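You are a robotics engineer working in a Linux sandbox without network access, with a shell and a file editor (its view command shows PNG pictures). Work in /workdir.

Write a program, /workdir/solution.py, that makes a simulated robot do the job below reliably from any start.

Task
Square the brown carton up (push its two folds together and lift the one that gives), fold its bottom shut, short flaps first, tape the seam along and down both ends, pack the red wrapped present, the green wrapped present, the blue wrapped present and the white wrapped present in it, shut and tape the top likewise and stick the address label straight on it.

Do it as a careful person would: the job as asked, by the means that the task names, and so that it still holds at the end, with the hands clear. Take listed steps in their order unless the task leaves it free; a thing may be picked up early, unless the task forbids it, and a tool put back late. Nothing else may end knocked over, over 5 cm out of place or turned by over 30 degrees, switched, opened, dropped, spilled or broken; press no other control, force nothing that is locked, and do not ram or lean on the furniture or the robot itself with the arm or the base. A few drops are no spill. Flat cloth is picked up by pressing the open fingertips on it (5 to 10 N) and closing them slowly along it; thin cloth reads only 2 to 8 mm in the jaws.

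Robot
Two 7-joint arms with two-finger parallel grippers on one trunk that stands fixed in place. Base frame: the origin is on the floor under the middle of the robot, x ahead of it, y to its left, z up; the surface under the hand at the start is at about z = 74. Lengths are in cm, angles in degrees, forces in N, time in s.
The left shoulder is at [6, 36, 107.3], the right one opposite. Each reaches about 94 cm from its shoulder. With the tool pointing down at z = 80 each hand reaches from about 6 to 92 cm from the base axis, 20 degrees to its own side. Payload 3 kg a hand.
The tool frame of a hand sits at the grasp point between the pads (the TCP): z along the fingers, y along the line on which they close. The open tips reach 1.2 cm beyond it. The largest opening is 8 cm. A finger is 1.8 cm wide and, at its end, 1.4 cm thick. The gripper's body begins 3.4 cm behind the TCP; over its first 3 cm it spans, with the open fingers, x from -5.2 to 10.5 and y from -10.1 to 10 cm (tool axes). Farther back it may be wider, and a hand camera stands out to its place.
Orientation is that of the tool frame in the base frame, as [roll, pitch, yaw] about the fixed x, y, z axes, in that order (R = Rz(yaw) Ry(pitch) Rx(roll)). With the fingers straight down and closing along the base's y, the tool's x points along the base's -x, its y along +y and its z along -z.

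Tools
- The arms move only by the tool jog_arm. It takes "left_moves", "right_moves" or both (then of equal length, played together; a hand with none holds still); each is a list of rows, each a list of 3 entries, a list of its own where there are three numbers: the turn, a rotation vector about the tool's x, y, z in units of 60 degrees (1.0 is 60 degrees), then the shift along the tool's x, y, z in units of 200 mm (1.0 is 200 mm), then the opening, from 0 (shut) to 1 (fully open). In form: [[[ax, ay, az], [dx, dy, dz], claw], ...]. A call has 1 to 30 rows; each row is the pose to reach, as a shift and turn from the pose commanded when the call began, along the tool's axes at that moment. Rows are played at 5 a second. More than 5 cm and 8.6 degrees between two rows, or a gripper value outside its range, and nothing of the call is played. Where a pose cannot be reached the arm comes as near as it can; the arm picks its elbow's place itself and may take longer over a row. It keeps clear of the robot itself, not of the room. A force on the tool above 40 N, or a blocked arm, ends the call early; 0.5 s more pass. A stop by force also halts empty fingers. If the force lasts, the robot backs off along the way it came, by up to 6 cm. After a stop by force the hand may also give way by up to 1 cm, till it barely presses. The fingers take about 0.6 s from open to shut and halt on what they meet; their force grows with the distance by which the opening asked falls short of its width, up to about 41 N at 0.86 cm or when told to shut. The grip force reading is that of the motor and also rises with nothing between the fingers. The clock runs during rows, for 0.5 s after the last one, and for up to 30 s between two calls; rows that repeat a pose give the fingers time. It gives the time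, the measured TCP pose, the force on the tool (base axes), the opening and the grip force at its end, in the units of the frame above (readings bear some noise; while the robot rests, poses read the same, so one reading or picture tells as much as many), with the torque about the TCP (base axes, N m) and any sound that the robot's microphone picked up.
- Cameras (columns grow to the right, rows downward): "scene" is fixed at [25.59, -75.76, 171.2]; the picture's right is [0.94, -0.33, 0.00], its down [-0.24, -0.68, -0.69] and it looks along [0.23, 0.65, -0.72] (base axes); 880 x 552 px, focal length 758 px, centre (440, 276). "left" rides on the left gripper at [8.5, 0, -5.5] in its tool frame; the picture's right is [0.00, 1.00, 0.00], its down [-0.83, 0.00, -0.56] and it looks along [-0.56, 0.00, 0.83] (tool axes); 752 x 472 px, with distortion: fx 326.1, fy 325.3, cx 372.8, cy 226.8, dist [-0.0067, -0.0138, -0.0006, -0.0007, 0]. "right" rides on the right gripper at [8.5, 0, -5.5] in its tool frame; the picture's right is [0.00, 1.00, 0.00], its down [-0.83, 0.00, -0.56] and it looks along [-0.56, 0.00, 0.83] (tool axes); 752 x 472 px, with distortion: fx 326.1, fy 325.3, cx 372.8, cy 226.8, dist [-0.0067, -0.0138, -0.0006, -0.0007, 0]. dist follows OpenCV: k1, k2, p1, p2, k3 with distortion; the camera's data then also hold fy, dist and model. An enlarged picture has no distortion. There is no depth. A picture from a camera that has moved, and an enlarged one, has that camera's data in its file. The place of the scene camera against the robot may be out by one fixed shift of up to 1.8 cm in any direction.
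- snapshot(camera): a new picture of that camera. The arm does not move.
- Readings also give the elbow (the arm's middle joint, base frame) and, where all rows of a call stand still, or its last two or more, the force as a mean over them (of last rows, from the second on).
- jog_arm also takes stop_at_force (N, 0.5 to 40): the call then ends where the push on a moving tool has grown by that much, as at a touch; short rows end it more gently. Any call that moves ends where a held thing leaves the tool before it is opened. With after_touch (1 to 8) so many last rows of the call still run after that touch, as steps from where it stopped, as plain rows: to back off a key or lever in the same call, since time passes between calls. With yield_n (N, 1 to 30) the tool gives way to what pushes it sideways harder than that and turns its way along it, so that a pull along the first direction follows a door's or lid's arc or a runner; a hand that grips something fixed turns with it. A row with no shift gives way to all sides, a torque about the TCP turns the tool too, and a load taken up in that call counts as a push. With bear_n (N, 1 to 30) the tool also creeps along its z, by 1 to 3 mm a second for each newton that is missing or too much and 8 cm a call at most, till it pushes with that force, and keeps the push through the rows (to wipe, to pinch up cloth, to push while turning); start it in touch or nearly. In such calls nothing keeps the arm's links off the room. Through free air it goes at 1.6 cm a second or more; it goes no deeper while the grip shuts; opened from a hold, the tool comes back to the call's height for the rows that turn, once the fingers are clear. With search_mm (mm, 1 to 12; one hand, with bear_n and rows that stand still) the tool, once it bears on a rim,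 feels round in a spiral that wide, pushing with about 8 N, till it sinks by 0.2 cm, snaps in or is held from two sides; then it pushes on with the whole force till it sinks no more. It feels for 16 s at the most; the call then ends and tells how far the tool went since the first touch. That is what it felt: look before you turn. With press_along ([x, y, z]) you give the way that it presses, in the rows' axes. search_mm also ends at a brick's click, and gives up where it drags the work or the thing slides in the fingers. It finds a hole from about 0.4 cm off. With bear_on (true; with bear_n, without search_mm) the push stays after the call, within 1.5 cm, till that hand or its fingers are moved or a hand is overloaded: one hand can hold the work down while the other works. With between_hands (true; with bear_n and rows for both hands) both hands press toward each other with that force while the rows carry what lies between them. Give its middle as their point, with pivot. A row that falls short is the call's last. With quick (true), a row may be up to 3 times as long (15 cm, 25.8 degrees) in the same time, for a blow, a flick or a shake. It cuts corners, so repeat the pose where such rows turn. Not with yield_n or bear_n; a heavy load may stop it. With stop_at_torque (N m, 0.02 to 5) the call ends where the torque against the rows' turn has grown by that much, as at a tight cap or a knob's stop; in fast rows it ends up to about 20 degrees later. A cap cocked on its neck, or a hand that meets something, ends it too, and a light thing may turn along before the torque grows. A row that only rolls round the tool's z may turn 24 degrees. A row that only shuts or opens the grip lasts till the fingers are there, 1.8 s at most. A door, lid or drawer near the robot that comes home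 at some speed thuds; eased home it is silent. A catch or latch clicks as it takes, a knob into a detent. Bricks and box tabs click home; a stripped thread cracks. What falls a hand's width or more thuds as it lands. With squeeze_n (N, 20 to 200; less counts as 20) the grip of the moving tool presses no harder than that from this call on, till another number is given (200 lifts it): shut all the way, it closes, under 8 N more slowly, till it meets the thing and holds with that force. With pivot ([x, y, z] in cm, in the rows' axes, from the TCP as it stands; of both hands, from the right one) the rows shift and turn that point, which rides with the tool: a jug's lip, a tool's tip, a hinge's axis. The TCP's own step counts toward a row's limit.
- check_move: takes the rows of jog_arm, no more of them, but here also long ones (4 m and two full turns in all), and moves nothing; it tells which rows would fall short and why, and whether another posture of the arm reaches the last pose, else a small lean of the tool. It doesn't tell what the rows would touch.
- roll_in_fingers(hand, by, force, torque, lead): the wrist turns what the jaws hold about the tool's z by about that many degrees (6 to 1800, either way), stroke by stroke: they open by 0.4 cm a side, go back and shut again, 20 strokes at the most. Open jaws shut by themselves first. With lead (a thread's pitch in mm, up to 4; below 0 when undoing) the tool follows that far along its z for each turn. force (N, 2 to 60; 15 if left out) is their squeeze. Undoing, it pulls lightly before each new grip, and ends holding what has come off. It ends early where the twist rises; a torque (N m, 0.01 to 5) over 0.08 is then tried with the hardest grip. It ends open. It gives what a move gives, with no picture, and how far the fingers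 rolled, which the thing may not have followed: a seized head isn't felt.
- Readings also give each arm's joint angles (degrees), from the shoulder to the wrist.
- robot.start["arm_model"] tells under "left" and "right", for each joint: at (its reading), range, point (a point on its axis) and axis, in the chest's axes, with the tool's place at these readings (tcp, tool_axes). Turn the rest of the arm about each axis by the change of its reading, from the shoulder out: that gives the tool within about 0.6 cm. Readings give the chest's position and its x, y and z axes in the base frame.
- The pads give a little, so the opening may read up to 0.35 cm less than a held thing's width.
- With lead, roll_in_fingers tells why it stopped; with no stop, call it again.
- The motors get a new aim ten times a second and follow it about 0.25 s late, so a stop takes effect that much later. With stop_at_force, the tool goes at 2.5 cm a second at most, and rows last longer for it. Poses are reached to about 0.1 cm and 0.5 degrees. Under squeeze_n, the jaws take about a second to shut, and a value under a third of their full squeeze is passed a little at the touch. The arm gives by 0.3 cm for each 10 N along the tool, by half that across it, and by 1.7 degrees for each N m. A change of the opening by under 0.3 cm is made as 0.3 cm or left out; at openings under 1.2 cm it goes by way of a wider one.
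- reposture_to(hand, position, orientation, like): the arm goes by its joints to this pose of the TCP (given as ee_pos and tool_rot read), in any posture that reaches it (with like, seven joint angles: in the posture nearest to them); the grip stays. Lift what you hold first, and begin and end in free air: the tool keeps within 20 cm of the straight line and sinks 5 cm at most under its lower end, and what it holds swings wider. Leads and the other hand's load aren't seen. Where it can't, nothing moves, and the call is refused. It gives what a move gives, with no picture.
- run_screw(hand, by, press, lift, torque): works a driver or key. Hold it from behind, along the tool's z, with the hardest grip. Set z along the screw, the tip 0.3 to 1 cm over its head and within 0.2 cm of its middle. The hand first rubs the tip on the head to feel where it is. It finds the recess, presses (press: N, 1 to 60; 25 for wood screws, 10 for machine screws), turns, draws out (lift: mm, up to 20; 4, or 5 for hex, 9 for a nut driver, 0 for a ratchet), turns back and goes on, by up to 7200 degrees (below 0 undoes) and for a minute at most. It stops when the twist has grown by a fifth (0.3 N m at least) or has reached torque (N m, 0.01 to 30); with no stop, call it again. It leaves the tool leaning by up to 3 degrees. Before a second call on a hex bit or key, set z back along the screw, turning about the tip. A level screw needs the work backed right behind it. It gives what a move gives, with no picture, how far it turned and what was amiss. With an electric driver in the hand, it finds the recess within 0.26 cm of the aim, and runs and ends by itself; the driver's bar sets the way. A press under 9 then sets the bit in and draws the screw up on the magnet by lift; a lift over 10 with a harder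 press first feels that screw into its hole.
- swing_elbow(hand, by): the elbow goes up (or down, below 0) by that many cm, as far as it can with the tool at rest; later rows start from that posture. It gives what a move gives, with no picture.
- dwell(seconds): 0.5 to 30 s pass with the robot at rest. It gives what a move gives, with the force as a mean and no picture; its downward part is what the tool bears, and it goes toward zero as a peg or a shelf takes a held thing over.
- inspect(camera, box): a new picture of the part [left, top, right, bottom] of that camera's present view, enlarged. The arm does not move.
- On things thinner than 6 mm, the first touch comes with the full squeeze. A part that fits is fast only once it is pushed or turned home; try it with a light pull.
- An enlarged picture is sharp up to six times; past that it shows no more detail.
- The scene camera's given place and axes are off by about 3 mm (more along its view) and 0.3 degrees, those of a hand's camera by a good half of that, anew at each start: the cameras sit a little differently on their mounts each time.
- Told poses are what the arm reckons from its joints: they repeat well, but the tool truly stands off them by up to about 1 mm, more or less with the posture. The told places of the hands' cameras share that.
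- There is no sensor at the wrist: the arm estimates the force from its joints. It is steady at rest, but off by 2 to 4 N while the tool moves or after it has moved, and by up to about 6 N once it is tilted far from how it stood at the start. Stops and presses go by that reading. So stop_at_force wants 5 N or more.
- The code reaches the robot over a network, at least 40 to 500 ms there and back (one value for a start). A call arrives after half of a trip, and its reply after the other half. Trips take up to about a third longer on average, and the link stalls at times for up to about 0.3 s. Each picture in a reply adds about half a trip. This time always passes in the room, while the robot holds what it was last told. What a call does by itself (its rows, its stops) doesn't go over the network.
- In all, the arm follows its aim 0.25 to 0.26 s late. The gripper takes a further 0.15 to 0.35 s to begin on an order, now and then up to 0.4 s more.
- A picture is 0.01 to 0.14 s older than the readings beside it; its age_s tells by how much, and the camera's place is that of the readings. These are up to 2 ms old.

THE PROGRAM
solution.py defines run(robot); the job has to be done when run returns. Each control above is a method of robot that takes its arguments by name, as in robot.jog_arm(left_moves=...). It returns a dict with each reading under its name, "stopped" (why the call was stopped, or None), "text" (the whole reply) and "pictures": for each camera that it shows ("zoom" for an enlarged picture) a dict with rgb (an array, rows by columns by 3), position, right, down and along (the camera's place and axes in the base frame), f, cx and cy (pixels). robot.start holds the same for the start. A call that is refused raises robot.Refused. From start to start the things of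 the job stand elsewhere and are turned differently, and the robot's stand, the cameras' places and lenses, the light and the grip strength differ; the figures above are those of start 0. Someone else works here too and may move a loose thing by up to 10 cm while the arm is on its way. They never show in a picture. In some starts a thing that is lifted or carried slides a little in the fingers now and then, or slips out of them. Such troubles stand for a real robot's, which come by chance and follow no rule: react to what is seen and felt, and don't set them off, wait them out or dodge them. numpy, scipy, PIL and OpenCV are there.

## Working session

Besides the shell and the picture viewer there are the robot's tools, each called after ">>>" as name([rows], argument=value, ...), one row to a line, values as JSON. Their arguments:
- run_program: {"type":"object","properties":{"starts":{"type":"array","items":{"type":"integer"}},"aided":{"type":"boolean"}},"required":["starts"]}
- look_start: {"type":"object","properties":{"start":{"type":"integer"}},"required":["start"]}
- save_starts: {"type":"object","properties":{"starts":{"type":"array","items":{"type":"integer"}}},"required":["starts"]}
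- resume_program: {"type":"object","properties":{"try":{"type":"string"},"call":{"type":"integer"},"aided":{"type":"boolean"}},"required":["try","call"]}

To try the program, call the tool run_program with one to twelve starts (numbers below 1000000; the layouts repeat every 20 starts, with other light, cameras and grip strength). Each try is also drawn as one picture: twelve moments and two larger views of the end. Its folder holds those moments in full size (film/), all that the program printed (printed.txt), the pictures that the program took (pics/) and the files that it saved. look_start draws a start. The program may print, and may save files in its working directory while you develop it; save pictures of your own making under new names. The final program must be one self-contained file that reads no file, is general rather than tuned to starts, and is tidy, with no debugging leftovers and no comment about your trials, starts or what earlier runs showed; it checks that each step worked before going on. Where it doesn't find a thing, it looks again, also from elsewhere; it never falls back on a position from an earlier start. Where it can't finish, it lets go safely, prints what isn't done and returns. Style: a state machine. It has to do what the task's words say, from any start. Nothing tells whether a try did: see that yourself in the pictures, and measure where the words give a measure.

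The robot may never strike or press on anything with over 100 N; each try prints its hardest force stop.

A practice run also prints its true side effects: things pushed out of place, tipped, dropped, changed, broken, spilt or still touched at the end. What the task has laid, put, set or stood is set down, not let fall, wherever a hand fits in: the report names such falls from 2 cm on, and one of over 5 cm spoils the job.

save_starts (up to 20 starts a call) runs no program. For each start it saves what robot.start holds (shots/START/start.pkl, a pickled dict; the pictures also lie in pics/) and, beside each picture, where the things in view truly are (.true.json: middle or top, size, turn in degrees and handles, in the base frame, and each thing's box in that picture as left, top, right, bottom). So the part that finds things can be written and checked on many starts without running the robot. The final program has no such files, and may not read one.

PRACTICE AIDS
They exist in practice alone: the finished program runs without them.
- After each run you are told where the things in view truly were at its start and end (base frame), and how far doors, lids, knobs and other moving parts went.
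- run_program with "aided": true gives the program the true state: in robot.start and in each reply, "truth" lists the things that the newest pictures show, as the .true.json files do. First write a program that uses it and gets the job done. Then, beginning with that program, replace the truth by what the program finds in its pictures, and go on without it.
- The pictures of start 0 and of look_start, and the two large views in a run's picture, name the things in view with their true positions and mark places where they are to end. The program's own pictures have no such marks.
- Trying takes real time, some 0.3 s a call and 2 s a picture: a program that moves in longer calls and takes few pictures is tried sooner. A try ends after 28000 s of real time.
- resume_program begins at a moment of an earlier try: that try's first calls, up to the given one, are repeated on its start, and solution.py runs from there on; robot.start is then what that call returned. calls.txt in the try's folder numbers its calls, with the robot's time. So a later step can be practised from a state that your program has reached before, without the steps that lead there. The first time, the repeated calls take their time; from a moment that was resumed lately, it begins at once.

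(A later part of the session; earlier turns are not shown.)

```bash
cd /workdir; cat src/p8*.py
```

```text
# ---------------------------------------------------------------- the job

STEPS = ('square the carton', 'fold the bottom', 'tape the bottom', *(f'pack the {name} present' for name in PRESENTS),
         'fold the top', 'tape the top', 'stick the label on')
SURVEYS = (((50, 16, 126, 3), (44, -26, 126, 18)), ((40, 24, 128, 10), (56, -34, 128, 2)),
           ((54, 6, 122, 6), (38, -22, 128, 8)))

# The hand's body fits the carton only along its middle, so the presents go there in two stacks. For each:
# the hand's lean, its offset along the present, its place across the carton and the present below.
STOWAGE = {'red': (15, 1.6, 0.3, None), 'green': (20, -1.0, 2.7, None), 'blue': (0, 1.4, -2.0, 'red'),
           'white': (10, -1.0, 2.7, 'green')}
FLOOR = 0.5


def sweep(*stations, step=5):
    """Values in steps from the first station through the others, without the first."""
    return [value for first, last in zip(stations, stations[1:])
            for value in np.linspace(first, last, int(np.ceil(np.abs(np.subtract(last, first)).max() / step)) + 1)[1:]]


def expect(condition, complaint):
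    if not condition:
        raise Trouble(complaint)


class Job:
    """Each state looks at what it needs, acts, checks the result and returns the next state."""

    def __init__(self, robot):
        self.arms, self.scene, self.done = Arms(robot), Scene(), set()
        self.flat = self.carton = self.place = self.gun_home = self.gun_grip = None
        self.setbacks, self.bends, self.tape_laid = Counter(), 0, False
        self.heights, self.blocked = {}, []

    @property
    def end(self):
        """The end of the carton that is up."""
        return 'bottom' if self.carton.frame.p[2] > ON_FLAPS - 1 else 'top'

    def unpacked(self):
        return [name for name in PRESENTS if f'pack the {name} present' not in self.done]

    def next_state(self):
        """What the standing carton needs next, as it was last seen."""
        long, short = self.carton.long.values(), self.carton.short.values()
        if self.tape_laid:
            return self.check_taped
        if f'tape the {self.end}' in self.done:
            return self.turn_over if self.end == 'bottom' else self.take_label
        if self.end == 'top' and self.unpacked():
            return self.pack if max(long) < -45 else self.open_long_flaps
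        if min(long) > 26:
            return self.hold_flaps_shut
        if min(short) > 45:
            return self.fold_long_flaps
        lowest, highest = (-14, -2) if self.end == 'top' or self.setbacks['fold_short_flaps'] else (-14, 6)
        return self.fold_short_flaps if lowest < min(long) and max(long) < highest else self.raise_long_flaps

    # ---- looking

    def clear_height(self):
        return (self.carton.frame.p[2] if self.carton else ON_FLAPS) + 12

    def clutter(self):
        return [frame @ solid for frame, solid in self.scene.small_things()]

    def overview(self, which=0):
        self.arms.travel(self.clear_height(), **{hand: aim_camera(vec(x, y, z), (x + ahead, y, TABLE), -X).jaws(8)
                                                 for hand, (x, y, z, ahead) in zip(HANDS, SURVEYS[which])})
        return [self.arms.look(hand) for hand in HANDS]

    def views_across(self, centre, z, yaw=65):
        self.arms.travel(self.clear_height(), **{hand: overlook(sign, centre, z, yaw) for hand, sign in SIGN.items()})
        self.arms.unwind()
        return [self.arms.look(hand, self.clutter()) for hand in HANDS]

    def measure(self, *guesses):
        """Look at the standing carton and keep whichever guess, once fitted, shows it best."""
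        frame = guesses[0].frame
        for yaw, rise in ((65, 28), (45, 34)):
            views = self.views_across(frame.p, min(frame.p[2] + rise, 121), yaw)
            carton = best_carton(views, guesses)
            if carton:
                self.carton = carton
                return views
        raise Trouble('the carton is not seen as expected')

    def stand_by(self):
        """The right hand goes where it is out of the left one's way and has the carton in view."""
        self.arms.travel(self.clear_height(), right=overlook(-1, self.carton.frame.p - 16 * Y, TABLE + 38))

    def carton_stayed(self):
        """A glance from the right hand, since somebody may have moved the carton."""
        seen = best_carton([self.arms.look(RIGHT, self.clutter())], [self.carton])
        return bool(seen) and seen.frame.gap(self.carton.frame)[0] < 1.5

    def taken(self):
        """Where no present and no board can be."""
        scene = self.scene
        solids = [rectangle(0, scene.edge, -90, 90), rectangle(0, 120, scene.left_end, 90)]
        solids += gun_solids(scene.gun) + [scene.feeder @ FEEDER, scene.label @ LABEL]
        solids += [scene.leaflet @ rectangle(-0.5, 30, -25, 25)] if scene.leaflet else []
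        return solids + (self.carton.solids()[:1] if self.carton else [self.flat @ FLAT])

    # ---- states

    def survey(self):
        scene, views = self.scene, []
        for which in range(len(SURVEYS)):
            views += self.overview(which)
            scene.edge, scene.right_end, scene.left_end = find_table(views)
            scene.leaflet, scene.gun = find_leaflet(views, scene.edge), find_gun(views)
            scene.label = scene.feeder = find_label(views)
            self.flat = find_flat_carton(views)
            if self.flat and scene.gun and scene.label:
                scene.board = find_board(views, self.taken())
            if scene.board:
                scene.presents = {name: find_present(views[-2], name, scene.board, self.taken()) for name in PRESENTS}
                if all(scene.presents.values()) and scene.leaflet:
                    break
        expect(scene.board, 'the things of the job were not all found')
        return self.slide_carton

    def find_flat_again(self):
        for which in range(len(SURVEYS)):
            flat = find_flat_carton(self.overview(which))
            if flat:
                self.flat = flat
                return
        raise Trouble('the flat carton was not found')

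    def follow_flat(self, hands):
        """True if the flat carton still lies about where it was seen."""
        flat = follow_flat_carton([self.arms.look(hand, self.clutter()) for hand in hands], self.flat)
        if flat and self.flat.gap(flat)[0] < 2 and self.flat.gap(flat)[1] < 5:
            self.flat = flat
            return True
        self.find_flat_again()
        return False

    def slide_carton(self):
        """Slide the flat carton to where both hands fit beside its folds, the one that gives on the left."""
        arms, goal = self.arms, self.scene.place_for_squaring(self.flat)
        for _ in range(4):
            shift, turn = self.flat.gap(goal)
            if shift < 1.2 and turn < 4:
                break
            midway = self.flat.toward(goal, 0.5).yaw
            press = Pose([0, 0, 2.3], down(wrap(midway - 45, 180) + 45 - midway), 8)
            arms.travel(TABLE + 20, left=overlook(1, goal.p + 20 * Y, TABLE + 42), right=self.flat @ press.up(12))
            if not self.follow_flat(HANDS):
                continue
            arms.move(right=self.flat @ press.up(1), step=2.5)
            arms.move(right=self.flat @ press.up(-0.6), step=0.3)
            arms.move(right=[frame @ press.up(-0.6) for frame in self.scene.way_to_slide(self.flat, goal)],
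                      step=1, turn=3)
            self.find_flat_again()
        expect(self.flat.gap(goal)[0] < 3 and self.flat.gap(goal)[1] < 10, 'the flat carton did not slide')
        return self.square

    def square(self):
        """Push the folds together, lift the one that gives, and open the tube past square so that it stays open."""
        arms = self.arms
        arms.travel(TABLE + 20, **{hand: self.flat @ beside_fold(sign, 1, 16) for hand, sign in SIGN.items()})
        if not self.follow_flat(HANDS):
            return self.slide_carton if self.setback(self.slide_carton, 'the flat carton has moved') else None
        flat, preload = self.flat, 0.72 + 0.2 * self.setbacks['square']
        arms.move_both(flat, beside_fold, [(1, 4)], step=2.5)
        expect(not arms.move_both(flat, beside_fold, [(1, 1.4)], step=0.5, stop_at_force=10),
               'a hand met something beside the carton')
        arms.move_both(flat, beside_fold, [-preload], step=0.25)
        arms.move(left=[flat @ fold_lifted(angle, preload) for angle in sweep(0, 35, step=1.5)])
        arms.move_both(flat, folds_opened, sweep((37.5, 0, 0), (60, 25, 10), (90, 40, 20), (115, 60, 32), step=3.5))
        try:
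            arms.move_both(flat, folds_opened, sweep((115, 60, 32), (136, 78, 42), step=2), stop_at_force=15)
        finally:
            back = sweep((122, 66, 35), (110, 57, 30), (85, 40, 22), (66, 30, 20), step=3.5)
            arms.move_both(flat, folds_opened, back)
        arms.move(left=arms.aim[LEFT].moved(flat.R @ vec(-8, 0, 4)),
                  right=arms.aim[RIGHT].moved(flat.R @ vec(3, 0, 10)), step=0.8)
        return self.stand_up

    def stand_up(self):
        """Pinch the upper bottom flap and set the tube on its top flaps, its long walls across the robot."""
        arms = self.arms
        tube = find_lying_carton(self.views_across(self.flat.p, TABLE + 40), self.flat)
        if tube is None:
            self.find_flat_again()
            return self.slide_carton if self.setback(self.square, 'the carton did not open') else None
        x, y, yaw, corner = tube
        crease = level(x, y, yaw) @ level(2 * HALF_WIDTH * cos(corner), -5.05, 90, SKIN + 2 * HALF_WIDTH * sin(corner))
        self.place = self.scene.place_for_taping(ON_FLAPS, self.flat.p)
        arms.travel(TABLE + 28, left=crease @ at_lying_flap(12, 12, 40), right=overlook(-1, self.place.p - 22 * Y, 112))
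        arms.move(left=crease @ [at_lying_flap(11.5, 0.5), at_lying_flap(5.3, 0)], step=2)
        arms.move(left=[crease @ at_lying_flap(5.3, rise, 62, opening)
                        for rise, opening in ((0.3, 3), (0.8, 1.5)) + ((1.5, 0),) * 4])
        expect(arms.pose[LEFT].opening > 0.15, 'the flap was missed')
        standing = Carton(level(*self.place.p[:2], 90, ON_FLAPS), 85 - corner)
        pinch = standing.frame @ Pose([-HALF_WIDTH * cos(corner), -HALF_WIDTH * sin(corner), 5.65], down(180), 0)
        with arms.carrying():
            arms.move(left=[crease @ at_lying_flap(5.3, 9, 62, 0), crease @ at_lying_flap(1, 16, 40, 0), pinch.up(8)],
                      step=2, turn=5)
            arms.move(left=pinch.up(2.5), step=1.5)
        arms.move(left=pinch.up(-1.2), step=0.4, stop_at_force=6)
        arms.grip(LEFT, 4)
        self.measure(standing)
        self.done.add('square the carton')
        return self.next_state()

    def turn_carton(self, goal):
        """Pinch the right long flap and carry the open carton to the goal frame."""
        arms = self.arms
        for _ in range(3):
            carton = self.carton
            shift, turn = carton.frame.gap(goal)
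            if shift < 2 and turn < 6:
                return
            pinch = pinch_right_flap(carton.long[-1])
            arms.travel(self.clear_height() + 2, left=overlook(1, goal.p + 14 * Y, self.clear_height() + 10),
                        right=carton.frame @ pinch.up(4))
            missed = arms.move(right=carton.frame @ pinch, step=0.5, stop_at_force=10) or arms.grip(RIGHT, 0) < 0.15
            if not missed:
                pinch = pinch.jaws(0)
                arms.move(right=[carton.frame.toward(goal, share) @ pinch.up(0.6) for share in np.linspace(0, 1, 17)]
                          + [goal @ pinch], step=1.5)
                carton = carton.placed(goal)
            arms.grip(RIGHT, 4)
            self.measure(carton)
        raise Trouble('the carton did not turn')

    def fold_short_flaps(self):
        """Both at once and past level, so that they stay well bent."""
        arms = self.arms
        if self.end == 'top':
            self.place = self.scene.place_for_taping(ON_BOTTOM, self.carton.frame.p)
        self.turn_carton(level(*self.place.p[:2], 90, self.place.p[2]))
        frame = self.carton.frame
        arms.travel(self.clear_height(), **{hand: frame @ at_short(sign, -4, 12) for hand, sign in SIGN.items()})
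        arms.move_both(frame, at_short, [(-3.5, 4)], step=2)
        arms.move_both(frame, push_short, [0, *sweep(0, 128)], step=0.6, stop_at_force=20)
        reached = (frame.inv() @ arms.aim[LEFT]).p
        angle = np.clip(bearing([reached[2], 11 - reached[0]]), 0, 90)
        arms.move_both(frame, push_short, [angle, 0.7 * angle, 0.45 * angle], step=1)
        arms.move_both(frame, at_short, [(0, 12)])
        self.measure(Carton(frame, 2, self.carton.long.values(), (60, 60)))
        expect(min(self.carton.short.values()) > 45, 'the short flaps did not fold')
        return self.next_state()

    def fold_long_flaps(self):
        """Upright short flaps would wedge the long ones, so they are held down until the right one covers them."""
        arms = self.arms
        self.turn_carton(self.place)
        frame, (left, right), x = self.carton.frame, self.carton.long.values(), self.carton.between_short_flaps(4.4)

        def edge(side, first, last):
            return [frame @ on_long_edge(side, angle) for angle in sweep(first, last, step=4)]
        arms.travel(self.clear_height(), left=frame @ press_short_flaps(x, 11, 0),
                    right=frame @ on_long_edge(-1, right, 4, 33))
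        if right < 35:
            arms.move(left=frame @ press_short_flaps(x, 6, 0), step=2.5)
            arms.move(left=frame @ [press_short_flaps(x, 0, 0), press_short_flaps(x, -1, 8)], step=0.8)
        arms.move(right=frame @ on_long_edge(-1, right, 0.6), step=1.5)
        arms.move(right=frame @ on_long_edge(-1, right), step=0.3)
        if right < 35:
            arms.move(right=edge(-1, right, 40))
            arms.move(left=frame @ press_short_flaps(x, 11, 8), step=2)
        arms.move(left=frame @ [on_long_edge(1, left, 4), on_long_edge(1, left, 0.6)], step=1.5)
        arms.move(right=edge(-1, max(right, 40), 90))
        arms.move(left=frame @ on_long_edge(1, left), step=0.3)
        arms.move(left=edge(1, left, 90))
        arms.call('dwell', seconds=10 if self.end == 'top' else 2)
        arms.move_both(frame, on_long_edge, [(angle, 0.3, 55) for angle in (80, 70, 60, 50, 40)] + [(35, 3, 45)],
                       step=1)
        self.measure(Carton(frame, 2, (47, 47), (85, 85)))
        expect(min(self.carton.long.values()) > 26, 'the long flaps did not fold')
        return self.next_state()

    def hold_flaps_shut(self):
        arms, frame = self.arms, self.carton.frame
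        first = np.clip(min(self.carton.long.values()) - 12, 15, 35)
        arms.travel(self.clear_height(), left=frame @ on_long_flaps(first, 5),
                    right=frame @ Pose([2, -20, 20], down(90), 8))
        arms.move(left=frame @ on_long_flaps(first, 1.5), step=2)
< truncated lines 286-430 >
... for tilt in range(46, 20, -4):
            arms.move(right=gun(-12.2, -5.8, tilt), turn=3)
            if 'snap' in arms.sounds or np.linalg.norm(arms.force[RIGHT] - weight * Z) > 8:
                break
        arms.move(right=[gun(-15, -5, tilt), gun(-15, -5, 20, -6)], step=1.5)
        arms.move(right=[gun(-15, -4, 10, -14), gun(-6, -4, 0, GUN_BESIDE_WALL - 12)],
                  left=frame @ hold_beside_tape(10), step=2.5)
        self.put_gun_back()
        return self.check_taped

    def put_gun_back(self):
        """It is lowered slowly from well above, since its nose may hang down."""
        arms, grip = self.arms, self.gun_home @ self.gun_grip
        arms.move(right=[arms.aim[RIGHT].at_height(GUN_CARRY_Z), grip.at_height(GUN_CARRY_Z)])
        arms.move(right=grip.up(12), step=2.5)
        arms.move(right=grip.up(1.5), step=1)
        arms.move(right=grip.up(-0.5), step=0.3, stop_at_force=9)
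        arms.grip(RIGHT, 6)
        self.scene.gun = self.gun_home

    def check_taped(self):
        views = self.measure(self.carton)
        self.tape_laid = False
        expect(min(self.carton.long.values()) > 75, 'the tape does not hold the flaps')
        expect(taped_share(views, self.carton.frame) > 0.9, 'the tape does not cover the seam')
        self.done.add(f'tape the {self.end}')
        return self.next_state()

    def turn_over(self):
        """Squeeze the long walls between both hands' fingertips and roll the carton end over end."""
        arms, axis = self.arms, self.carton.frame.at_height(0)

        def squeeze(*stations, **options):
            return arms.move_both(axis, squeeze_wall, stations, **options)
        arms.travel(self.clear_height(), **{hand: axis @ squeeze_wall(sign, FLIP_GRIP_Z + 14, 0, 4)
                                            for hand, sign in SIGN.items()})
        squeeze((FLIP_GRIP_Z + 5, 0, 1.5), step=2.5)
        expect(not squeeze((FLIP_GRIP_Z, 0, 1.5), step=0.5, stop_at_force=10), 'a hand met something beside the carton')
        squeeze((FLIP_GRIP_Z, 0, -0.8), step=0.4)
        with arms.carrying():
            squeeze((FLIP_Z, 0, -0.8), step=1.5)
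            squeeze(*((FLIP_Z, turn, -0.8) for turn in sweep(0, 180, step=6)))
            squeeze((FLIP_END_Z + 1.5, 180, -0.8), step=1.2)
        squeeze((FLIP_END_Z - 0.1, 180, -0.8), step=0.3)
        squeeze((FLIP_END_Z, 180, 1.5), step=0.5)
        squeeze((FLIP_END_Z + 6, 180, 2), (FLIP_END_Z + 22, 180, 6), (FLIP_END_Z + 22, 90, 6))
        self.measure(Carton(axis.at_height(ON_BOTTOM), -2), self.carton)
        expect(self.end == 'top', 'the carton was not turned over')
        return self.next_state()

    def open_long_flaps(self):
        """Bend the long flaps far out, so that they stay clear of the hand's camera."""
        arms, frame = self.arms, self.carton.frame
        arms.travel(self.clear_height(), **{hand: frame @ at_long(sign, 2, 11, 15) for hand, sign in SIGN.items()})
        arms.move_both(frame, at_long, [(2, 5.5, 15)], step=2)
        arms.move_both(frame, push_long_out, [0, *sweep(0, -125, step=6)])
        arms.move_both(frame, push_long_out, [-100, -75, -50], step=1.5)
        self.measure(Carton(frame, self.carton.shear, (-64, -64)))
        expect(max(self.carton.long.values()) < -45, 'the long flaps did not stay open')
        return self.next_state()

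    def clearest(self, name, options):
        """Of these lists of left hand poses, the one with the most room that keeps the wrist within its range."""
        others = copy(self.scene)
        others.presents = {key: present for key, present in self.scene.presents.items() if key != name}

        def cost(poses):
            points, wrist = cloud([solid for pose in poses for solid in hand_at(pose)]), wrap(facing(poses[0]) + 55)
            blocked = sum(poses[0].gap(pose)[0] < 1 and poses[0].gap(pose)[1] < 30 for pose in self.blocked)
            return others.crowding(points, self.carton, 1) + (wrist / 130) ** 8 + abs(wrist) / 1000 + blocked
        return min(options, key=lambda poses: cost(poses) + (poses[0].opening > 7) / 10)

    def grasp_for(self, name):
        (frame, size), (lean, offset, _, _) = self.scene.presents[name], STOWAGE[name]
        grasps = []
        for turn in range(0, 360, 90):
            length, width = abs(rot(Z, turn) @ size)[:2]
            along = np.clip(offset, 1.2 - length / 2, length / 2 - 1.2)
            grasp = Pose([-along, 0, size[2] - 0.6], leaning(0, lean), min(width + 1.6, 8))
            grasps.append([frame @ level(0, 0, turn, 0) @ grasp])
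        return self.clearest(name, grasps)[0]

    def see_presents(self, views, wanted):
        """Bring the presents' places up to date; how far the wanted one was from where it was believed."""
        presents, before = self.scene.presents, self.scene.presents[wanted]
        presents[wanted] = None
        for name in self.unpacked():
            found = (find_present(view, name, self.scene.board, self.taken()) for view in views)
            presents[name] = next(filter(None, found), presents[name])
        return before.frame.gap(presents[wanted].frame)[0] if before and presents[wanted] else np.inf

    def reach_for(self, name):
        """Come down over the present until it is seen right between the fingers."""
        arms, scene, rise = self.arms, self.scene, 13
        searches = iter(range(-1, len(SURVEYS)))
        for _ in range(10):
            if scene.presents[name]:
                arms.travel(TABLE + (16 if rise < 13 else 25), left=self.grasp_for(name).up(13).jaws(8))
                arms.move(left=self.grasp_for(name).up(rise).jaws(8), step=2.5)
                error = self.see_presents([arms.look(LEFT)], name)
                if rise < 13 and error < 1:
                    return
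                rise = 4 if error < 3 else 13
            elif (which := next(searches, 0)) < 0:
                arms.travel(TABLE + 25, left=overlook(1, scene.board.p, TABLE + 25))
                self.see_presents([arms.look(LEFT)], name)
            else:
                self.see_presents(self.overview(which), name)
                self.stand_by()
        raise Trouble(f'the {name} present was not found')

    def topple(self, name):
        """A present that has come to stand on its end is too tall for the carton."""
        frame, size = self.scene.presents[name]
        turns = (0, 180) if size[0] < size[1] else (90, 270)
        pushes = [[frame @ level(0, 0, turn, 0) @ Pose([x, 0, size[2] + 0.2], down(yaw), 0)
                   for x in (-min(size) / 2 - 1.6, 2)] for turn in turns for yaw in (0, 180)]
        start, end = self.clearest(name, pushes)
        self.arms.travel(TABLE + 20, left=start.up(2))
        self.arms.move(left=[start, end, end.up(3)], step=0.6, stop_at_force=10)

    def pack(self):
        arms, floor, name = self.arms, self.carton.frame.at_height(TABLE), self.unpacked()[0]
        self.stand_by()
        self.reach_for(name)
        (frame, size), grasp = self.scene.presents[name], self.grasp_for(name)
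        if size[2] > 5.2:
            self.topple(name)
            raise Trouble(f'the {name} present stood on its end')
        width, (lean, _, across, below) = abs(grasp.R[:, 1] @ frame.R) @ size, STOWAGE[name]
        arms.move(left=grasp.up(3), step=2.5)
        if arms.move(left=grasp, step=0.5, stop_at_force=10):
            self.blocked.append(grasp)
            raise Trouble(f'the hand met something on its way to the {name} present')
        expect(abs(arms.grip(LEFT, 0, squeeze_n=20) - width) < 0.5, f'the {name} present was missed')
        stowed = floor @ Pose([0, across, FLOOR + self.heights.get(below, 0.2) + size[2] - 0.2], leaning(-90, lean), 0)
        with arms.carrying():
            arms.move(left=grasp.jaws(0).up(3), step=1.5)
            arms.move(left=[grasp.jaws(0).at_height(TABLE + 25), stowed.at_height(TABLE + 25)])
            expect(self.carton_stayed(), 'the carton has moved')
            arms.move(left=stowed.at_height(TABLE + 16), step=2.5)
            arms.move(left=stowed, step=0.5, stop_at_force=12)
            expect(arms.aim[LEFT].p[2] < stowed.p[2] + 1.5, f'the {name} present does not go in')
        expect(abs(arms.pose[LEFT].opening - width) < 0.5, f'the {name} present slipped out')
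        arms.grip(LEFT, min(width + 1.2, 8))
        if name == 'red':
            over, top = arms.aim[LEFT].up(2.2), FLOOR + size[2]
            arms.move(left=[over] + [floor @ Pose([0, y, top + z], leaning(-90, lean), 2) for y, z, lean in (
                (3.8, 2.2, 24), (3.8, 0.3, 24), (0.8, 0.3, 16), (1.5, 1.1, 17))], step=0.7)
        arms.move(left=arms.aim[LEFT].at_height(TABLE + 25), step=2.5)
        self.scene.presents[name], self.heights[name] = None, size[2]
        self.done.add(f'pack the {name} present')
        self.measure(self.carton)
        return self.next_state()

    def raise_long_flaps(self):
        """Bring the long flaps back to just outside upright, where the short ones pass between them."""
        arms, frame, angles = self.arms, self.carton.frame, self.carton.long
        self.bends += 1
        expect(self.bends % 5, 'the long flaps do not stay upright')
        inward = [hand for hand, sign in SIGN.items() if angles[sign] > -14]
        if len(inward) < 2:
            first = min(angles.values()) - 10
            outside = against_flap(first - 5, 8.5, 30, 0.9, 1)
            arms.travel(self.clear_height(), **{hand: frame @ at_long(sign, outside[0] - 1, 14, 15)
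                                                for hand, sign in SIGN.items()})
            arms.move_both(frame, at_long, [(*outside, 30)], step=2.5)
            arms.move_both(frame, push_long_in, [first, *sweep(first, 14 + 4 * self.bends, step=7)])
            arms.move_both(frame, at_long, [(-7, 7, 35)], step=1.5)
        else:
            arms.travel(self.clear_height(), **{hand: frame @ at_long(sign, 2.8, 12, 15) for hand, sign in SIGN.items()})
            arms.move_both(frame, at_long, [(2.8, 6, 12)], step=2)
            arms.move_both(frame, push_long_out, [-12], step=0.5)
            arms.move_both(frame, at_long, [(2.8, 6, 12)])
        self.measure(Carton(frame, self.carton.shear, (-5, -5), self.carton.short.values()))
        return self.next_state()

    def take_label(self):
        arms, scene = self.arms, self.scene
        self.stand_by()
        for rise in (17, 17, 30, 17):
            arms.travel(self.clear_height(), left=scene.label @ Pose([-4, 0, rise], down(-60), 8))
            label = find_label([arms.look(LEFT)])
            settled = label is not None and rise < 20 and label.gap(scene.label)[0] < 2
            scene.label = scene.feeder = label or scene.label
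            if settled:
                break
        expect(settled, 'the label was not found')
        expect(self.carton_stayed(), 'the carton has moved')
        beside = label @ level(-3, -14, 15, 0) @ under_label(0, 14, 3.5)  # a way round the wrist's straight posture
        arms.move(left=[Pose(beside.p, down(-60), 3.5), beside, label @ under_label(-1.5, 6, 3.5)])
        arms.move(left=label @ [under_label(*at, 3.5) for at in ((-1, -1.4), (1, -1.1), (1.3, 0.3), (1.9, 1.6))],
                  step=0.6)
        arms.move(left=label @ [under_label(1.9, 1.6, opening) for opening in (3, 2.5, 2, 1.5, 1, 0.5, 0)],
                  squeeze_n=200)
        arms.grip(LEFT, 0)
        arms.move(left=label @ [under_label(2.2, 3, 0), under_label(2.8, 6, 0), under_label(3, 13, 0)], step=0.6)
        return self.stick_label

    def stick_label(self):
        """Stand the hanging label on its far end on the left flap, tip it down flat, let go and press it on."""
        arms, frame = self.arms, self.carton.frame
        arms.move(left=frame @ lay_label(57).up(8), step=2.5)
        arms.move(left=frame @ lay_label(57).up(1), step=1.5)
        arms.move(left=[frame @ lay_label(angle) for angle in (57, *sweep(57, 0))], step=0.6)
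        arms.grip(LEFT, 1.2)
        arms.move(left=frame @ lay_label(0, 1.2, 3), step=0.3)
        arms.move(left=frame @ lay_label(0, 1.2, 8), step=1)
        laid = frame @ level(-0.5, 3.6, 0, LID)
        watching = laid @ Pose([0, -3, 14], down(-90), 8)
        arms.travel(self.clear_height(), left=watching)
        label = find_label_on_lid(arms.look(LEFT), laid)
        expect(label, 'the label is not on the carton')
        for x in (4, 0, -4):
            press = label @ tool([x, 0, 0], down(0), 3)
            arms.move(left=press.up(2), step=2.5)
            arms.move(left=press.up(-0.8), step=0.3, stop_at_force=10)
            arms.move(left=press.up(2), step=1)
        arms.travel(self.clear_height(), left=watching)
        label = find_label_on_lid(arms.look(LEFT), label)
        expect(label and abs(wrap(label.yaw - frame.yaw, 180)) < 8, 'the label does not lie straight on the carton')
        self.done.add('stick the label on')
        return self.park

    def park(self):
        self.arms.travel(self.clear_height(), **{hand: Pose([42, 12 + 16 * sign, 116], down(0), 8)
                                                 for hand, sign in SIGN.items()})

    # ---- setbacks

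    def setback(self, state, reason):
        """Note it; True while the state is worth another try."""
        print(f'{state.__name__}: {reason}')
        self.setbacks[state.__name__] += 1
        return self.setbacks[state.__name__] < (9 if state in (self.pack, self.tape, self.fetch_gun) else 4)

    def let_go(self):
        """Put the gun back if it is held and take the hands clear."""
        for hand in HANDS:
            try:
                if hand == RIGHT and self.gun_home and not self.scene.gun and 1.8 < self.arms.pose[hand].opening < 4:
                    self.arms.travel(self.clear_height() + 12, right=(self.gun_home @ self.gun_grip).at_height(
                        self.clear_height() + 12))
                    self.put_gun_back()
                self.arms.withdraw(hand, self.clear_height())
            except Trouble as trouble:
                print(f'letting go: {trouble}')

    def look_again(self):
        if not self.scene.board:
            return self.survey
        if not self.carton:
            return self.stand_up
        if not self.scene.gun:
            return self.fetch_gun
        guesses = [self.carton]
        if self.end == 'bottom' and 'tape the bottom' in self.done:
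            guesses.append(Carton(self.carton.frame.at_height(ON_BOTTOM)))
        self.measure(*guesses)
        return self.next_state()

    def run(self, state):
        while state:
            try:
                state = state()
            except Trouble as trouble:
                state = self.look_again if self.setback(state, trouble) else None
                self.let_go()
        self.let_go()
        left_over = [step for step in STEPS if step not in self.done]
        print('Not done: ' + ', '.join(left_over) if left_over else 'All done.')


def run(robot):
    job = Job(robot)
    job.run(job.survey)
```

```bash
cd /workdir; sed -n 284,434p src/p8*.py
```

```text
                    right=frame @ Pose([2, -20, 20], down(90), 8))
        arms.move(left=frame @ on_long_flaps(first, 1.5), step=2)
        arms.move(left=frame @ [*map(on_long_flaps, sweep(first, 90)), on_long_flaps(90, -0.4)])
        shut = best_carton([arms.look(RIGHT, self.clutter())], [Carton(frame, 2, (90, 90), (90, 90))])
        expect(shut and min(shut.long.values()) > 75, 'the long flaps are not shut')
        self.carton = shut
        self.done.add(f'fold the {self.end}')
        return self.take_gun

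    def grip_gun(self, grip, squeeze):
        arms, grip = self.arms, grip.jaws(6)
        arms.move(right=grip @ Pose(-5.5 * Z, opening=6), step=2.5)
        expect(not arms.move(right=grip @ Pose(-0.5 * Z, opening=6), step=0.5, stop_at_force=10),
               'the hand met the tape gun too early')
        arms.move(right=grip, step=0.3)
        expect(1.8 < arms.grip(RIGHT, 0, squeeze_n=squeeze) < 2.6, 'the tape gun was missed')

    def take_gun(self):
        arms, scene = self.arms, self.scene
        for _ in range(3):
            arms.travel(self.clear_height() + 2, right=scene.gun @ Pose([-5, -1.8, 16], down(0), 8))
            believed, scene.gun = scene.gun, find_gun([arms.look(RIGHT)])
            self.gun_home = self.gun_home or scene.gun or believed
            expect(scene.gun, 'the tape gun is not where it was')
            if scene.gun.gap(believed)[0] < 2:
                break
        grip, scene.gun, self.gun_grip = scene.gun @ GUN_GRIP.jaws(0), None, GUN_GRIP.jaws(0)
        expect(not scene.crowding(cloud(hand_at(grip)), self.carton, 0.5), 'there is no room to take the tape gun')
        self.grip_gun(grip, 200)
        arms.move(right=grip.up(11), step=1.2)
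        return self.tape

    def see_fallen_gun(self):
        """The gun's pose, and the views that it was found in."""
        arms = self.arms
        for which in range(len(SURVEYS)):
            views = self.overview(which)
            for view in views:
                view.hide(self.clutter())
            red = find_red(views)
            if red is None:
                continue
            views = []
            for yaw in (70, 0, -70):
                arms.travel(self.clear_height(), left=overlook(1, vec(50, 25, 0), TABLE + 38),
                            right=within_reach(RIGHT, overlook(-1, red, TABLE + 38, yaw)))
                views.append(arms.look(RIGHT, self.clutter()))
            gun = find_fallen_gun(views)
            if gun:
                return gun, views
        raise Trouble('the tape gun was not found')

    def fetch_gun(self):
        """Lift the fallen gun by its handle's end, swing it to hang hub forward, and lay it down at its place."""
        arms, scene, home = self.arms, self.scene, self.gun_home
        gun, views = self.see_fallen_gun()
        if gun.R[2, 2] > 0.95 and gun.p[2] < GUN_Z + 2:
            lying = level(*gun.p[:2], gun.yaw, GUN_Z)
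            has_room = not scene.crowding(cloud(hand_at(lying @ GUN_GRIP)), self.carton, 1.5)
            if has_room and lying.gap(home)[0] < 12 and lying.gap(home)[1] < 50:
                scene.gun = lying
                return self.look_again
        lean, twist = scene.grip_for_fallen_gun(gun, self.carton)
        grip = gun @ on_gun_tail(lean, twist)
        first, above = 40 + wrap(facing(grip) - 40), self.clear_height() + 6
        arms.move(right=within_reach(RIGHT, Pose([*grip.p[:2], above], down(first / 2), 6)))
        arms.travel(above, right=grip @ Pose(-8 * Z, opening=6))
        gun = find_fallen_gun(views + [arms.look(RIGHT, self.clutter())], gun) or gun
        self.grip_gun(gun @ on_gun_tail(lean, twist), 20)

        goal = level(max(home.p[0], 55), home.p[1], -15 if twist else home.yaw, GUN_Z)
        way = [gun.p + share * (goal.p - gun.p) for share in np.linspace(0, 1, 5)]
        over_carton = min(np.hypot(*(point - self.carton.frame.p)[:2]) for point in way) < 24
        height = (self.carton.frame.p[2] if over_carton else TABLE) + 32
        hung = [within_reach(RIGHT, Pose([*point[:2], height], down(yaw), 0))
                for point, yaw in zip(way, np.linspace(first, goal.yaw + twist, 5))]
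        arms.move(right=hung[0], step=1.5)
        arms.move(right=hung[1:], step=2.5)
        arms.move(right=[goal @ Pose([-3, -1.77, 29], lay_by_tail(0, lean, twist).R, 0) for lean in (0, 32, -32)],
                  step=2.5, turn=6)
        arms.move(right=[goal @ lay_by_tail(slope, np.interp(slope, (45, 90), (-32, 0)), twist)
                         for slope in (0, *sweep(0, 80))], step=2.5)
        arms.move(right=goal @ lay_by_tail(90, 0, twist), step=0.5, stop_at_force=10)
        arms.grip(RIGHT, 6)
        arms.travel(above, right=within_reach(RIGHT, Pose([*goal.p[:2], above], down(twist / 2), 8)))
        return self.fetch_gun if self.setback(self.fetch_gun, 'the tape gun had to be laid back') else None

    def gun_at(self, x, rise, tilt, y=0, twist=0):
        """The right hand's pose for a station of the gun, twisted against the handle by so many degrees."""
        grip = Pose(self.gun_grip.p, rot(Z, twist) @ self.gun_grip.R, 0)
        return self.carton.frame @ gun_on_lid(x, rise, tilt, y) @ grip

    def see_gun_in_hand(self):
        """The handle may slide in the jaws."""
        hand = self.arms.pose[RIGHT]
        gun = find_held_gun(self.arms.look(RIGHT), hand @ self.gun_grip.inv())
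        expect(gun, 'the tape gun is not held as it should be')
        self.gun_grip = gun.inv() @ hand.jaws(0)

    def roll_on_wall(self, end, tilt, first, last):
        """The jaws give under the gun's leverage, so with the roller on the wall a twist of the hand sets its push."""
        arms, x = self.arms, end * (HALF_LENGTH + SKIN + 0.9)
        twist = np.interp(arms.squeeze[RIGHT], (20, 34), (11, 3)) + 2 * (end < 0)
        arms.sounds.clear()
        for extra in (0, 4):
            arms.move(right=[self.gun_at(x, first, tilt), self.gun_at(x, first, tilt, twist=-end * (twist + extra)),
                             self.gun_at(x, last, tilt, twist=-end * (twist + extra + 2))], step=0.45, turn=2)
            arms.move(right=self.gun_at(x, last, tilt), turn=3)
            if arms.sounds.count('rip') >= 2:
                break
        expect('rip' in arms.sounds, 'the tape did not stick to the wall')

    def roll_on_lid(self, stations, weight):
        """Keep the roller's push at about 9 N, which also follows the handle as it slides in the jaws."""
        for x, tilt in stations:
            self.arms.move(right=self.gun_at(x, 0.8, tilt), step=0.7)
            excess = np.clip(self.arms.force[RIGHT][2] - weight - 9, -9, 30)
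            self.gun_grip = self.gun_grip.moved(-excess / 30 * X)

    def tape(self):
        """Up the far wall, along the seam and down the near wall; tilting the gun back then cuts the tape."""
        arms, frame, gun = self.arms, self.carton.frame, self.gun_at
        aside = gun(0, -3.5, 0, GUN_BESIDE_WALL - 12)
        arms.move(right=[arms.aim[RIGHT].toward(aside, 0.3).at_height(GUN_CARRY_Z), aside.at_height(GUN_CARRY_Z)])
        arms.move(right=aside, step=2.5)
        arms.move(right=gun(0, -3.5, 0, GUN_BESIDE_WALL), step=0.8)
        arms.move(right=gun(0, -3.5, 0, GUN_BESIDE_WALL - 1.5))
        self.see_gun_in_hand()
        arms.move(right=[gun(2, 4, 0, GUN_BESIDE_WALL - 1.5), gun(14.5, 4, 0), gun(14, -6, 0), gun(13.2, -6, 0)],
                  step=2)
        weight = arms.force[RIGHT][2]
        self.roll_on_wall(1, 0, -6, -0.8)
        arms.move(right=gun(12.6, 0.4, 0), step=0.6)
        self.see_gun_in_hand()
        self.gun_grip = self.gun_grip.moved(-0.4 * X)
        arms.move(right=[gun(12.4, 1.8, 0), gun(10, 1.8, 0)], step=0.6)
        self.roll_on_lid(((10, 0), (10, 0), (8, 0), (4, 0)), weight)
        expect(arms.pose[RIGHT].opening < 2.5, 'the roller is caught')
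        arms.move(left=[frame @ on_long_flaps(90, 1.5), frame @ on_long_flaps(90, 3).moved(6 * Y)], step=1)
        arms.move(left=[frame @ on_long_flaps(90, 7).moved(14 * Y), frame @ hold_beside_tape(10).moved(8 * Y)])
        self.roll_on_lid(((1, 5), (-2, 10), (-6, 20), (-9, 28)), weight)
        arms.move(left=frame @ [hold_beside_tape(6), hold_beside_tape(1)], step=2.5)
        arms.move(left=frame @ hold_beside_tape(-0.7), step=0.3)
        arms.move(right=[gun(-10.6, 0.8, 32), gun(-11.5, 1.8, 40), gun(-13.2, 1.2, 55), gun(-13.2, -1.8, 66)], step=0.7)
        self.roll_on_wall(-1, 66, -2, -5.8)
        self.tape_laid = True
        for tilt in range(46, 20, -4):
            arms.move(right=gun(-12.2, -5.8, tilt), turn=3)
            if 'snap' in arms.sounds or np.linalg.norm(arms.force[RIGHT] - weight * Z) > 8:
                break
        arms.move(right=[gun(-15, -5, tilt), gun(-15, -5, 20, -6)], step=1.5)
```

```bash
cd /workdir; cat src/p5*.py src/p7*.py
```

```text
# ---------------------------------------------------------------- hand poses

TIP = vec(0, 0, 1.2)
TIP_EDGE = vec(0.9, 0, 1.2)
CAMERA = Pose([8.5, 0, -5.5], np.column_stack([(0, 1, 0), (-0.8268, 0, -0.5625), (-0.5625, 0, 0.8268)]))
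WRIST = vec(0, 0, -21)
SIGN = {LEFT: 1, RIGHT: -1}
SHOULDER = {LEFT: vec(6, 36, 107.3), RIGHT: vec(6, -36, 107.3)}
EASY_REACH = (36, 73)


def tool(point, R, opening=None, offset=TIP):
    """The hand pose that puts its fingertips (or another point of it) there."""
    return Pose(np.asarray(point, float) - R @ offset, R, opening)


def facing(pose):
    """The yaw of a hand that points about down."""
    return bearing(-pose.R[:, 0])


def leaning(yaw, lean):
    """Like down(yaw), with the hand leaning away from its camera."""
    return down(yaw) @ rot(Y, lean)


def aim_camera(position, target, up):
    along = unit(np.subtract(target, position))
    downward = unit(along * (up @ along) - up)
    return Pose(position, np.column_stack([np.cross(downward, along), downward, along])) @ CAMERA.inv()


def within_reach(hand, pose):
    """The pose, shifted on the level if it is too far from the shoulder or too near to it."""
    offset = pose @ WRIST - SHOULDER[hand]
    distance = np.hypot(*offset[:2])
    wanted = np.clip(distance, *np.sqrt(np.maximum(np.square(EASY_REACH) - offset[2] ** 2, 0)))
    return pose.moved(vec(*offset[:2], 0) * (wanted / distance - 1))


def overlook(sign, centre, z, yaw=65):
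    """Fingers down beside the centre, on the left (+1) or right, the camera looking across it."""
    return Pose([*(centre[:2] - 13 * heading(-sign * yaw)[:2]), z], down(-sign * yaw), 8)


# In the flat carton's frame; sign +1 is the fold beside the short panel, the one that gives.

FLAT_HALF, FLAT_CREASE = 18.5, vec(3.5, 0, 0.35)
FOLD_CONTACT = vec(-0.9, 0, 0.5)


def beside_fold(sign, gap, z=1.4):
    return Pose([-sign * (FLAT_HALF + 0.9 + gap), 0, z], down(90 - 90 * sign), 4)


def fold_lifted(angle, preload):
    return beside_fold(1, -preload).moved(22 * vec(1 - cos(angle), 0, sin(angle)))


def folds_opened(sign, corner, roll, tilt):
    """At a fold while the tube, opened to this corner angle, rolls on its lower crease."""
    if sign > 0:
        point = vec(-22 * cos(corner - roll) - 0.5, 0, 22 * sin(corner - roll))
        lean = rot(X, -0.25 * tilt) @ rot(Y, -0.83 * tilt)  # askew, or the left wrist would come straight
    else:
        point, lean = vec(15 * cos(roll) + 0.1, 0, 15 * sin(roll) + 0.5), rot(Y, tilt)
    return tool(FLAT_CREASE + point, lean @ down(90 - 90 * sign), 4, FOLD_CONTACT)


def at_lying_flap(out, rise, pitch=62, opening=5):
    """In a frame on the crease of the lying tube's upper bottom flap, x into the tube."""
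    return Pose([-out, 0, rise], rot(Y, -pitch) @ down(-90), opening)


# In the standing carton's frame.

def against_flap(angle, radius, tilt, half_width, face):
    """(inward, up) from the crease of a fingertip that touches a flap's outer (+1) or inner (-1) face."""
    normal, corner = vec(cos(angle), -sin(angle)), half_width * vec(cos(tilt), sin(tilt))
    on_flap = radius * vec(sin(angle), cos(angle)) - (face + 1) * SKIN * normal
    return on_flap - face * corner * np.clip(3 * normal @ corner, -1, 1)


def at_short(end, inward, z):
    """Shut fingers over a short flap; the long flap passes between them and the camera."""
    return tool([end * (11 - inward), 3.7, z], rot(Y, 35 * end) @ down(-90), 0)


def push_short(end, angle):
    return at_short(end, *against_flap(angle, np.interp(angle, (90, 128), (4.5, 4)), 35, 1.4, 1))


def at_long(side, inward, z, tilt):
    return tool([0, side * (7.5 - inward), z + LONG_CREASE], rot(X, -side * tilt) @ down(-90 * side), 0)


def push_long_in(side, angle):
    radius, tilt = np.interp(angle, (-20, 0, 50, 90), (7, 6.5, 6.5, 5)), np.interp(angle, (30, 90), (35, 50))
    return at_long(side, *against_flap(angle, radius, tilt, 0.9, 1), tilt)


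def push_long_out(side, angle):
    return at_long(side, *against_flap(angle, 6, 10, 0.9, -1), 10)


def on_long_flap(angle, radius):
    """(distance from the seam, height) of a point on a long flap's outer face."""
    return (HALF_WIDTH - radius * sin(angle) + SKIN * cos(angle),
            LONG_CREASE + radius * cos(angle) + SKIN * sin(angle))


def pinch_right_flap(angle):
    return Pose([0, -HALF_WIDTH + 5.5 * sin(angle), 5.9], down(0), 4)


def press_short_flaps(x, z, lean):
    """One finger on each short flap, close to the left long flap."""
    return tool([x, 4.4 + z * sin(lean), z], rot(X, -lean) @ down(-90), 8)


def on_long_edge(side, angle, rise=-0.5, tilt=None):
    """Shut fingertips on a long flap's free edge: pushing its face instead would tip the carton over."""
    tilt = tilt or np.interp(angle, (0, 40, 60, 90), (20, 35, 35, 55))
    (y, z), slope = on_long_flap(angle, FLAP - 0.9), max(tilt, 90 - angle)
    return tool([-2.8 * side, side * (y - 0.9 * cos(slope)), z + 0.9 * sin(slope) + rise],
                rot(X, -side * tilt) @ down(-90 * side), 0)


def on_long_flaps(angle, rise=0):
    """At the near end, one finger on each long flap."""
    y, z = on_long_flap(angle, 5.3)
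    return tool([-7, 0, z + rise], rot(Y, -15) @ down(0), min(2 * y, 8), TIP_EDGE)


def hold_beside_tape(rise):
    return tool([5, 4.5, LID + rise], rot(X, -25) @ down(-90), 5, TIP_EDGE)


GUN_GRIP = Pose([-4.1, -1.77, 0], leaning(0, 8))
GUN_CARRY_Z = TABLE + 23
GUN_BESIDE_WALL = -(HALF_WIDTH + SKIN + 2.8)


def gun_on_lid(x, rise, tilt, y=0):
    """The gun's frame with its roller's axis at x on the seam, the handle tilted toward -x."""
    return tool([x, y, LID + rise], rot(Y, -tilt) @ np.column_stack([-Z, X, -Y]), offset=GUN_ROLLER)


def on_gun_tail(lean, twist):
    """In the gun's frame: at the end of its handle, where the gun can swing between the pads."""
    return tool([-13.2, -1.77, 0], leaning(0, lean) @ rot(Z, twist), 6, 0.4 * Z)


def lay_by_tail(slope, lean, twist):
    """In the frame in which the gun is to lie: its nose is on the table and its handle this far from upright."""
    rise = 29.6 * cos(slope) + 3.1 * sin(slope) - 2.9
    return Pose([15.4 - 28.6 * sin(slope), -1.77, rise], leaning(0, lean) @ rot(Z, twist), 0)


FLIP_GRIP_Z, FLIP_Z, FLIP_END_Z = TABLE + 11.2, TABLE + 18.5, TABLE + 6.7


def squeeze_wall(side, z, turn, gap):
    """Open fingertips on a long wall of a carton turned about its cross axis; z counts from the frame."""
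    tilt = 15 * cos(turn)
    point = [0, side * (HALF_WIDTH + SKIN + gap + 0.9 * abs(sin(tilt))), 0]
    return Pose([0, 0, z], rot(Y, turn)) @ tool(point, rot(X, -side * (90 - tilt)) @ down(-90 * side), 8)


def lay_label(angle, opening=0, back=0):
    """Holding the label's near end while the rest, standing on its far end, is tipped to this angle."""
    bend = [5.2 - 7.6 * cos(angle), 3.6, LID + 7.6 * sin(angle)]
    return tool(bend, rot(Y, -38 - 12 * angle / 57) @ down(-90), opening, TIP + (2.4 + back) * Z)


def under_label(inward, rise, opening):
    """In the label's frame, with the lower finger's tip this far past its free end."""
    return tool([LABEL[0, 0] + inward, 0, rise], rot(Y, -50) @ down(-90), opening, TIP - opening / 2 * Y)


# ---------------------------------------------------------------- the robot

class Trouble(Exception):
    """A step did not work."""


class Slip(Trouble):
    """What a hand carried has left it."""


class Arms:
    """Moves the hands through poses in the base frame and keeps their readings."""

    def __init__(self, robot):
        self.robot, self.sounds, self.table_colour = robot, [], {}
        self.read(robot.start)
        self.aim, self.trail, self.stopped = dict(self.pose), [], set()

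    def read(self, reply):
        self.sounds += str(reply.get('heard') or '').replace(',', ' ').split()
        if 'left_ee_pos' in reply:
            self.pose = {hand: Pose(reply[f'{hand}_ee_pos'],
                                    Rotation.from_euler('xyz', reply[f'{hand}_tool_rot'], degrees=True).as_matrix(),
                                    reply[f'{hand}_opening']) for hand in HANDS}
            self.force = {hand: np.array(reply[f'{hand}_force']) for hand in HANDS}
            self.squeeze = {hand: reply[f'{hand}_grasp_force'] for hand in HANDS}
            self.joints = {hand: np.array(reply[f'{hand}_joint angles']) for hand in HANDS}

    def call(self, tool_name, **arguments):
        try:
            reply = getattr(self.robot, tool_name)(**arguments)
        except self.robot.Refused as refusal:
            raise Trouble(f'{tool_name} was refused: {refusal}')
        self.read(reply)
        return reply

    def rows(self, paths, step, turn):
        """The hands' paths in step with each other, cut into rows of at most step cm and turn degrees."""
        rows = [dict(self.aim)]
        for index in range(max(map(len, paths.values()))):
            start = rows[-1]
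            goal = {**start, **{hand: path[min(index, len(path) - 1)] for hand, path in paths.items()}}
            count = int(np.ceil(max(max(np.divide(start[hand].gap(goal[hand]), (step, turn))) for hand in paths)
                                - 1e-6)) or 1
            rows += [{hand: start[hand].toward(goal[hand], share) for hand in HANDS}
                     for share in np.arange(1, count + 1) / count]
        return rows[1:]

    def move(self, left=None, right=None, step=3.5, turn=8, **options):
        """Go through these poses; True if stop_at_force ended the move at a touch."""
        paths = {hand: path if isinstance(path, list) else [path]
                 for hand, path in zip(HANDS, (left, right)) if path is not None}
        rows = self.rows(paths, step, turn)
        for part in np.array_split(rows, -(-len(rows) // 30)):
            moves = {f'{hand}_moves': [self.jog_row(hand, row[hand]) for row in part] for hand in paths}
            reply = self.call('jog_arm', **moves, **options)
            problem = reply['stopped'] or next((key for key in reply if 'out of reach' in key), None)
            passed = [self.aim, *part]
            if not problem:
                self.trail += passed[:-1]
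                self.aim = dict(part[-1])
                continue
            nearest = np.argmin([sum(row[hand].gap(self.pose[hand])[0] for hand in paths) for row in passed])
            self.trail += passed[:nearest]
            self.stopped.update(paths)
            self.aim = {**self.aim, **{hand: self.pose[hand].jaws(passed[nearest][hand].opening) for hand in paths}}
            if 'as much as was asked' in problem:
                return True
            raise (Slip if 'left the tool' in problem else Trouble)(problem.split(';')[0])
        return False

    def jog_row(self, hand, pose):
        change = self.aim[hand].inv() @ pose
        return [(rotvec(change.R) / 60).tolist(), (change.p / 20).tolist(), float(np.clip(pose.opening / 8, 0, 1))]

    def move_both(self, frame, pose_of, stations, **options):
        """Mirrored moves: pose_of(sign, *station) in the frame, for each station in turn."""
        return self.move(**{hand: [frame @ pose_of(sign, *np.atleast_1d(station)) for station in stations]
                            for hand, sign in SIGN.items()}, **options)

    def travel(self, above, **goals):
        """Up to this height, across, and down to the goals in free air, where an aim lost in a stop is set right."""
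        self.move(**{hand: [self.aim[hand].up(max(above - self.aim[hand].p[2], 0)),
                            goal.up(max(above - goal.p[2], 0)), goal] for hand, goal in goals.items()})
        for hand in self.stopped & set(goals):
            self.aim[hand] = self.pose[hand].jaws(goals[hand].opening)
        self.stopped -= set(goals)

    @contextmanager
    def carrying(self):
        """Should a move fail in here, what the hands still hold is taken back the way it came."""
        self.trail = []
        try:
            yield
        except Trouble as trouble:
            if self.trail and not isinstance(trouble, Slip):
                self.move(**{hand: [row[hand] for row in self.trail[::-1]] for hand in HANDS}, stop_at_force=15)
            raise

    def withdraw(self, hand, height):
        """Open the fingers if they hold something, feel back along them and rise to this height."""
        aim, width = self.aim[hand], self.pose[hand].opening
        if aim.p[2] < height - 1:
            if aim.opening < width - 0.1:
                self.grip(hand, width + 1.5)
            self.move(**{hand: self.aim[hand].moved(-4 * aim.R[:, 2])}, stop_at_force=15)
            self.move(**{hand: self.aim[hand].up(max(height - self.aim[hand].p[2], 0))}, step=1.5)

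    def grip(self, hand, opening, **options):
        """The opening that the fingers come to."""
        self.move(**{hand: self.aim[hand].jaws(opening)}, **options)
        return self.pose[hand].opening

    def unwind(self):
        """With the fingers down in free air: bring arms that have wound themselves up back to elbow up."""
        for hand, sign in SIGN.items():
            aim, third = self.aim[hand], 10 + 10 * sign
            if abs(self.joints[hand][2] - third) > 25 or abs(self.joints[hand][4]) > 60:
                like = [0, 10, third, 115, 0, 55, float(sign * facing(aim) + 20)]
                self.call('reposture_to', hand=hand, position=aim.p.tolist(), like=like,
                          orientation=Rotation.from_matrix(aim.R).as_euler('xyz', degrees=True).tolist())

    def look(self, hand, hidden=()):
        other = LEFT if hand == RIGHT else RIGHT
        picture = self.call('snapshot', camera=hand)['pictures'][hand]
        view = View(picture, hand_at(self.pose[hand])[:3] + hand_at(self.pose[other]) + list(hidden))
        if hand not in self.table_colour:
            self.table_colour[hand] = view.table_colour()
        view.balance(self.table_colour[hand])
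        return view
```

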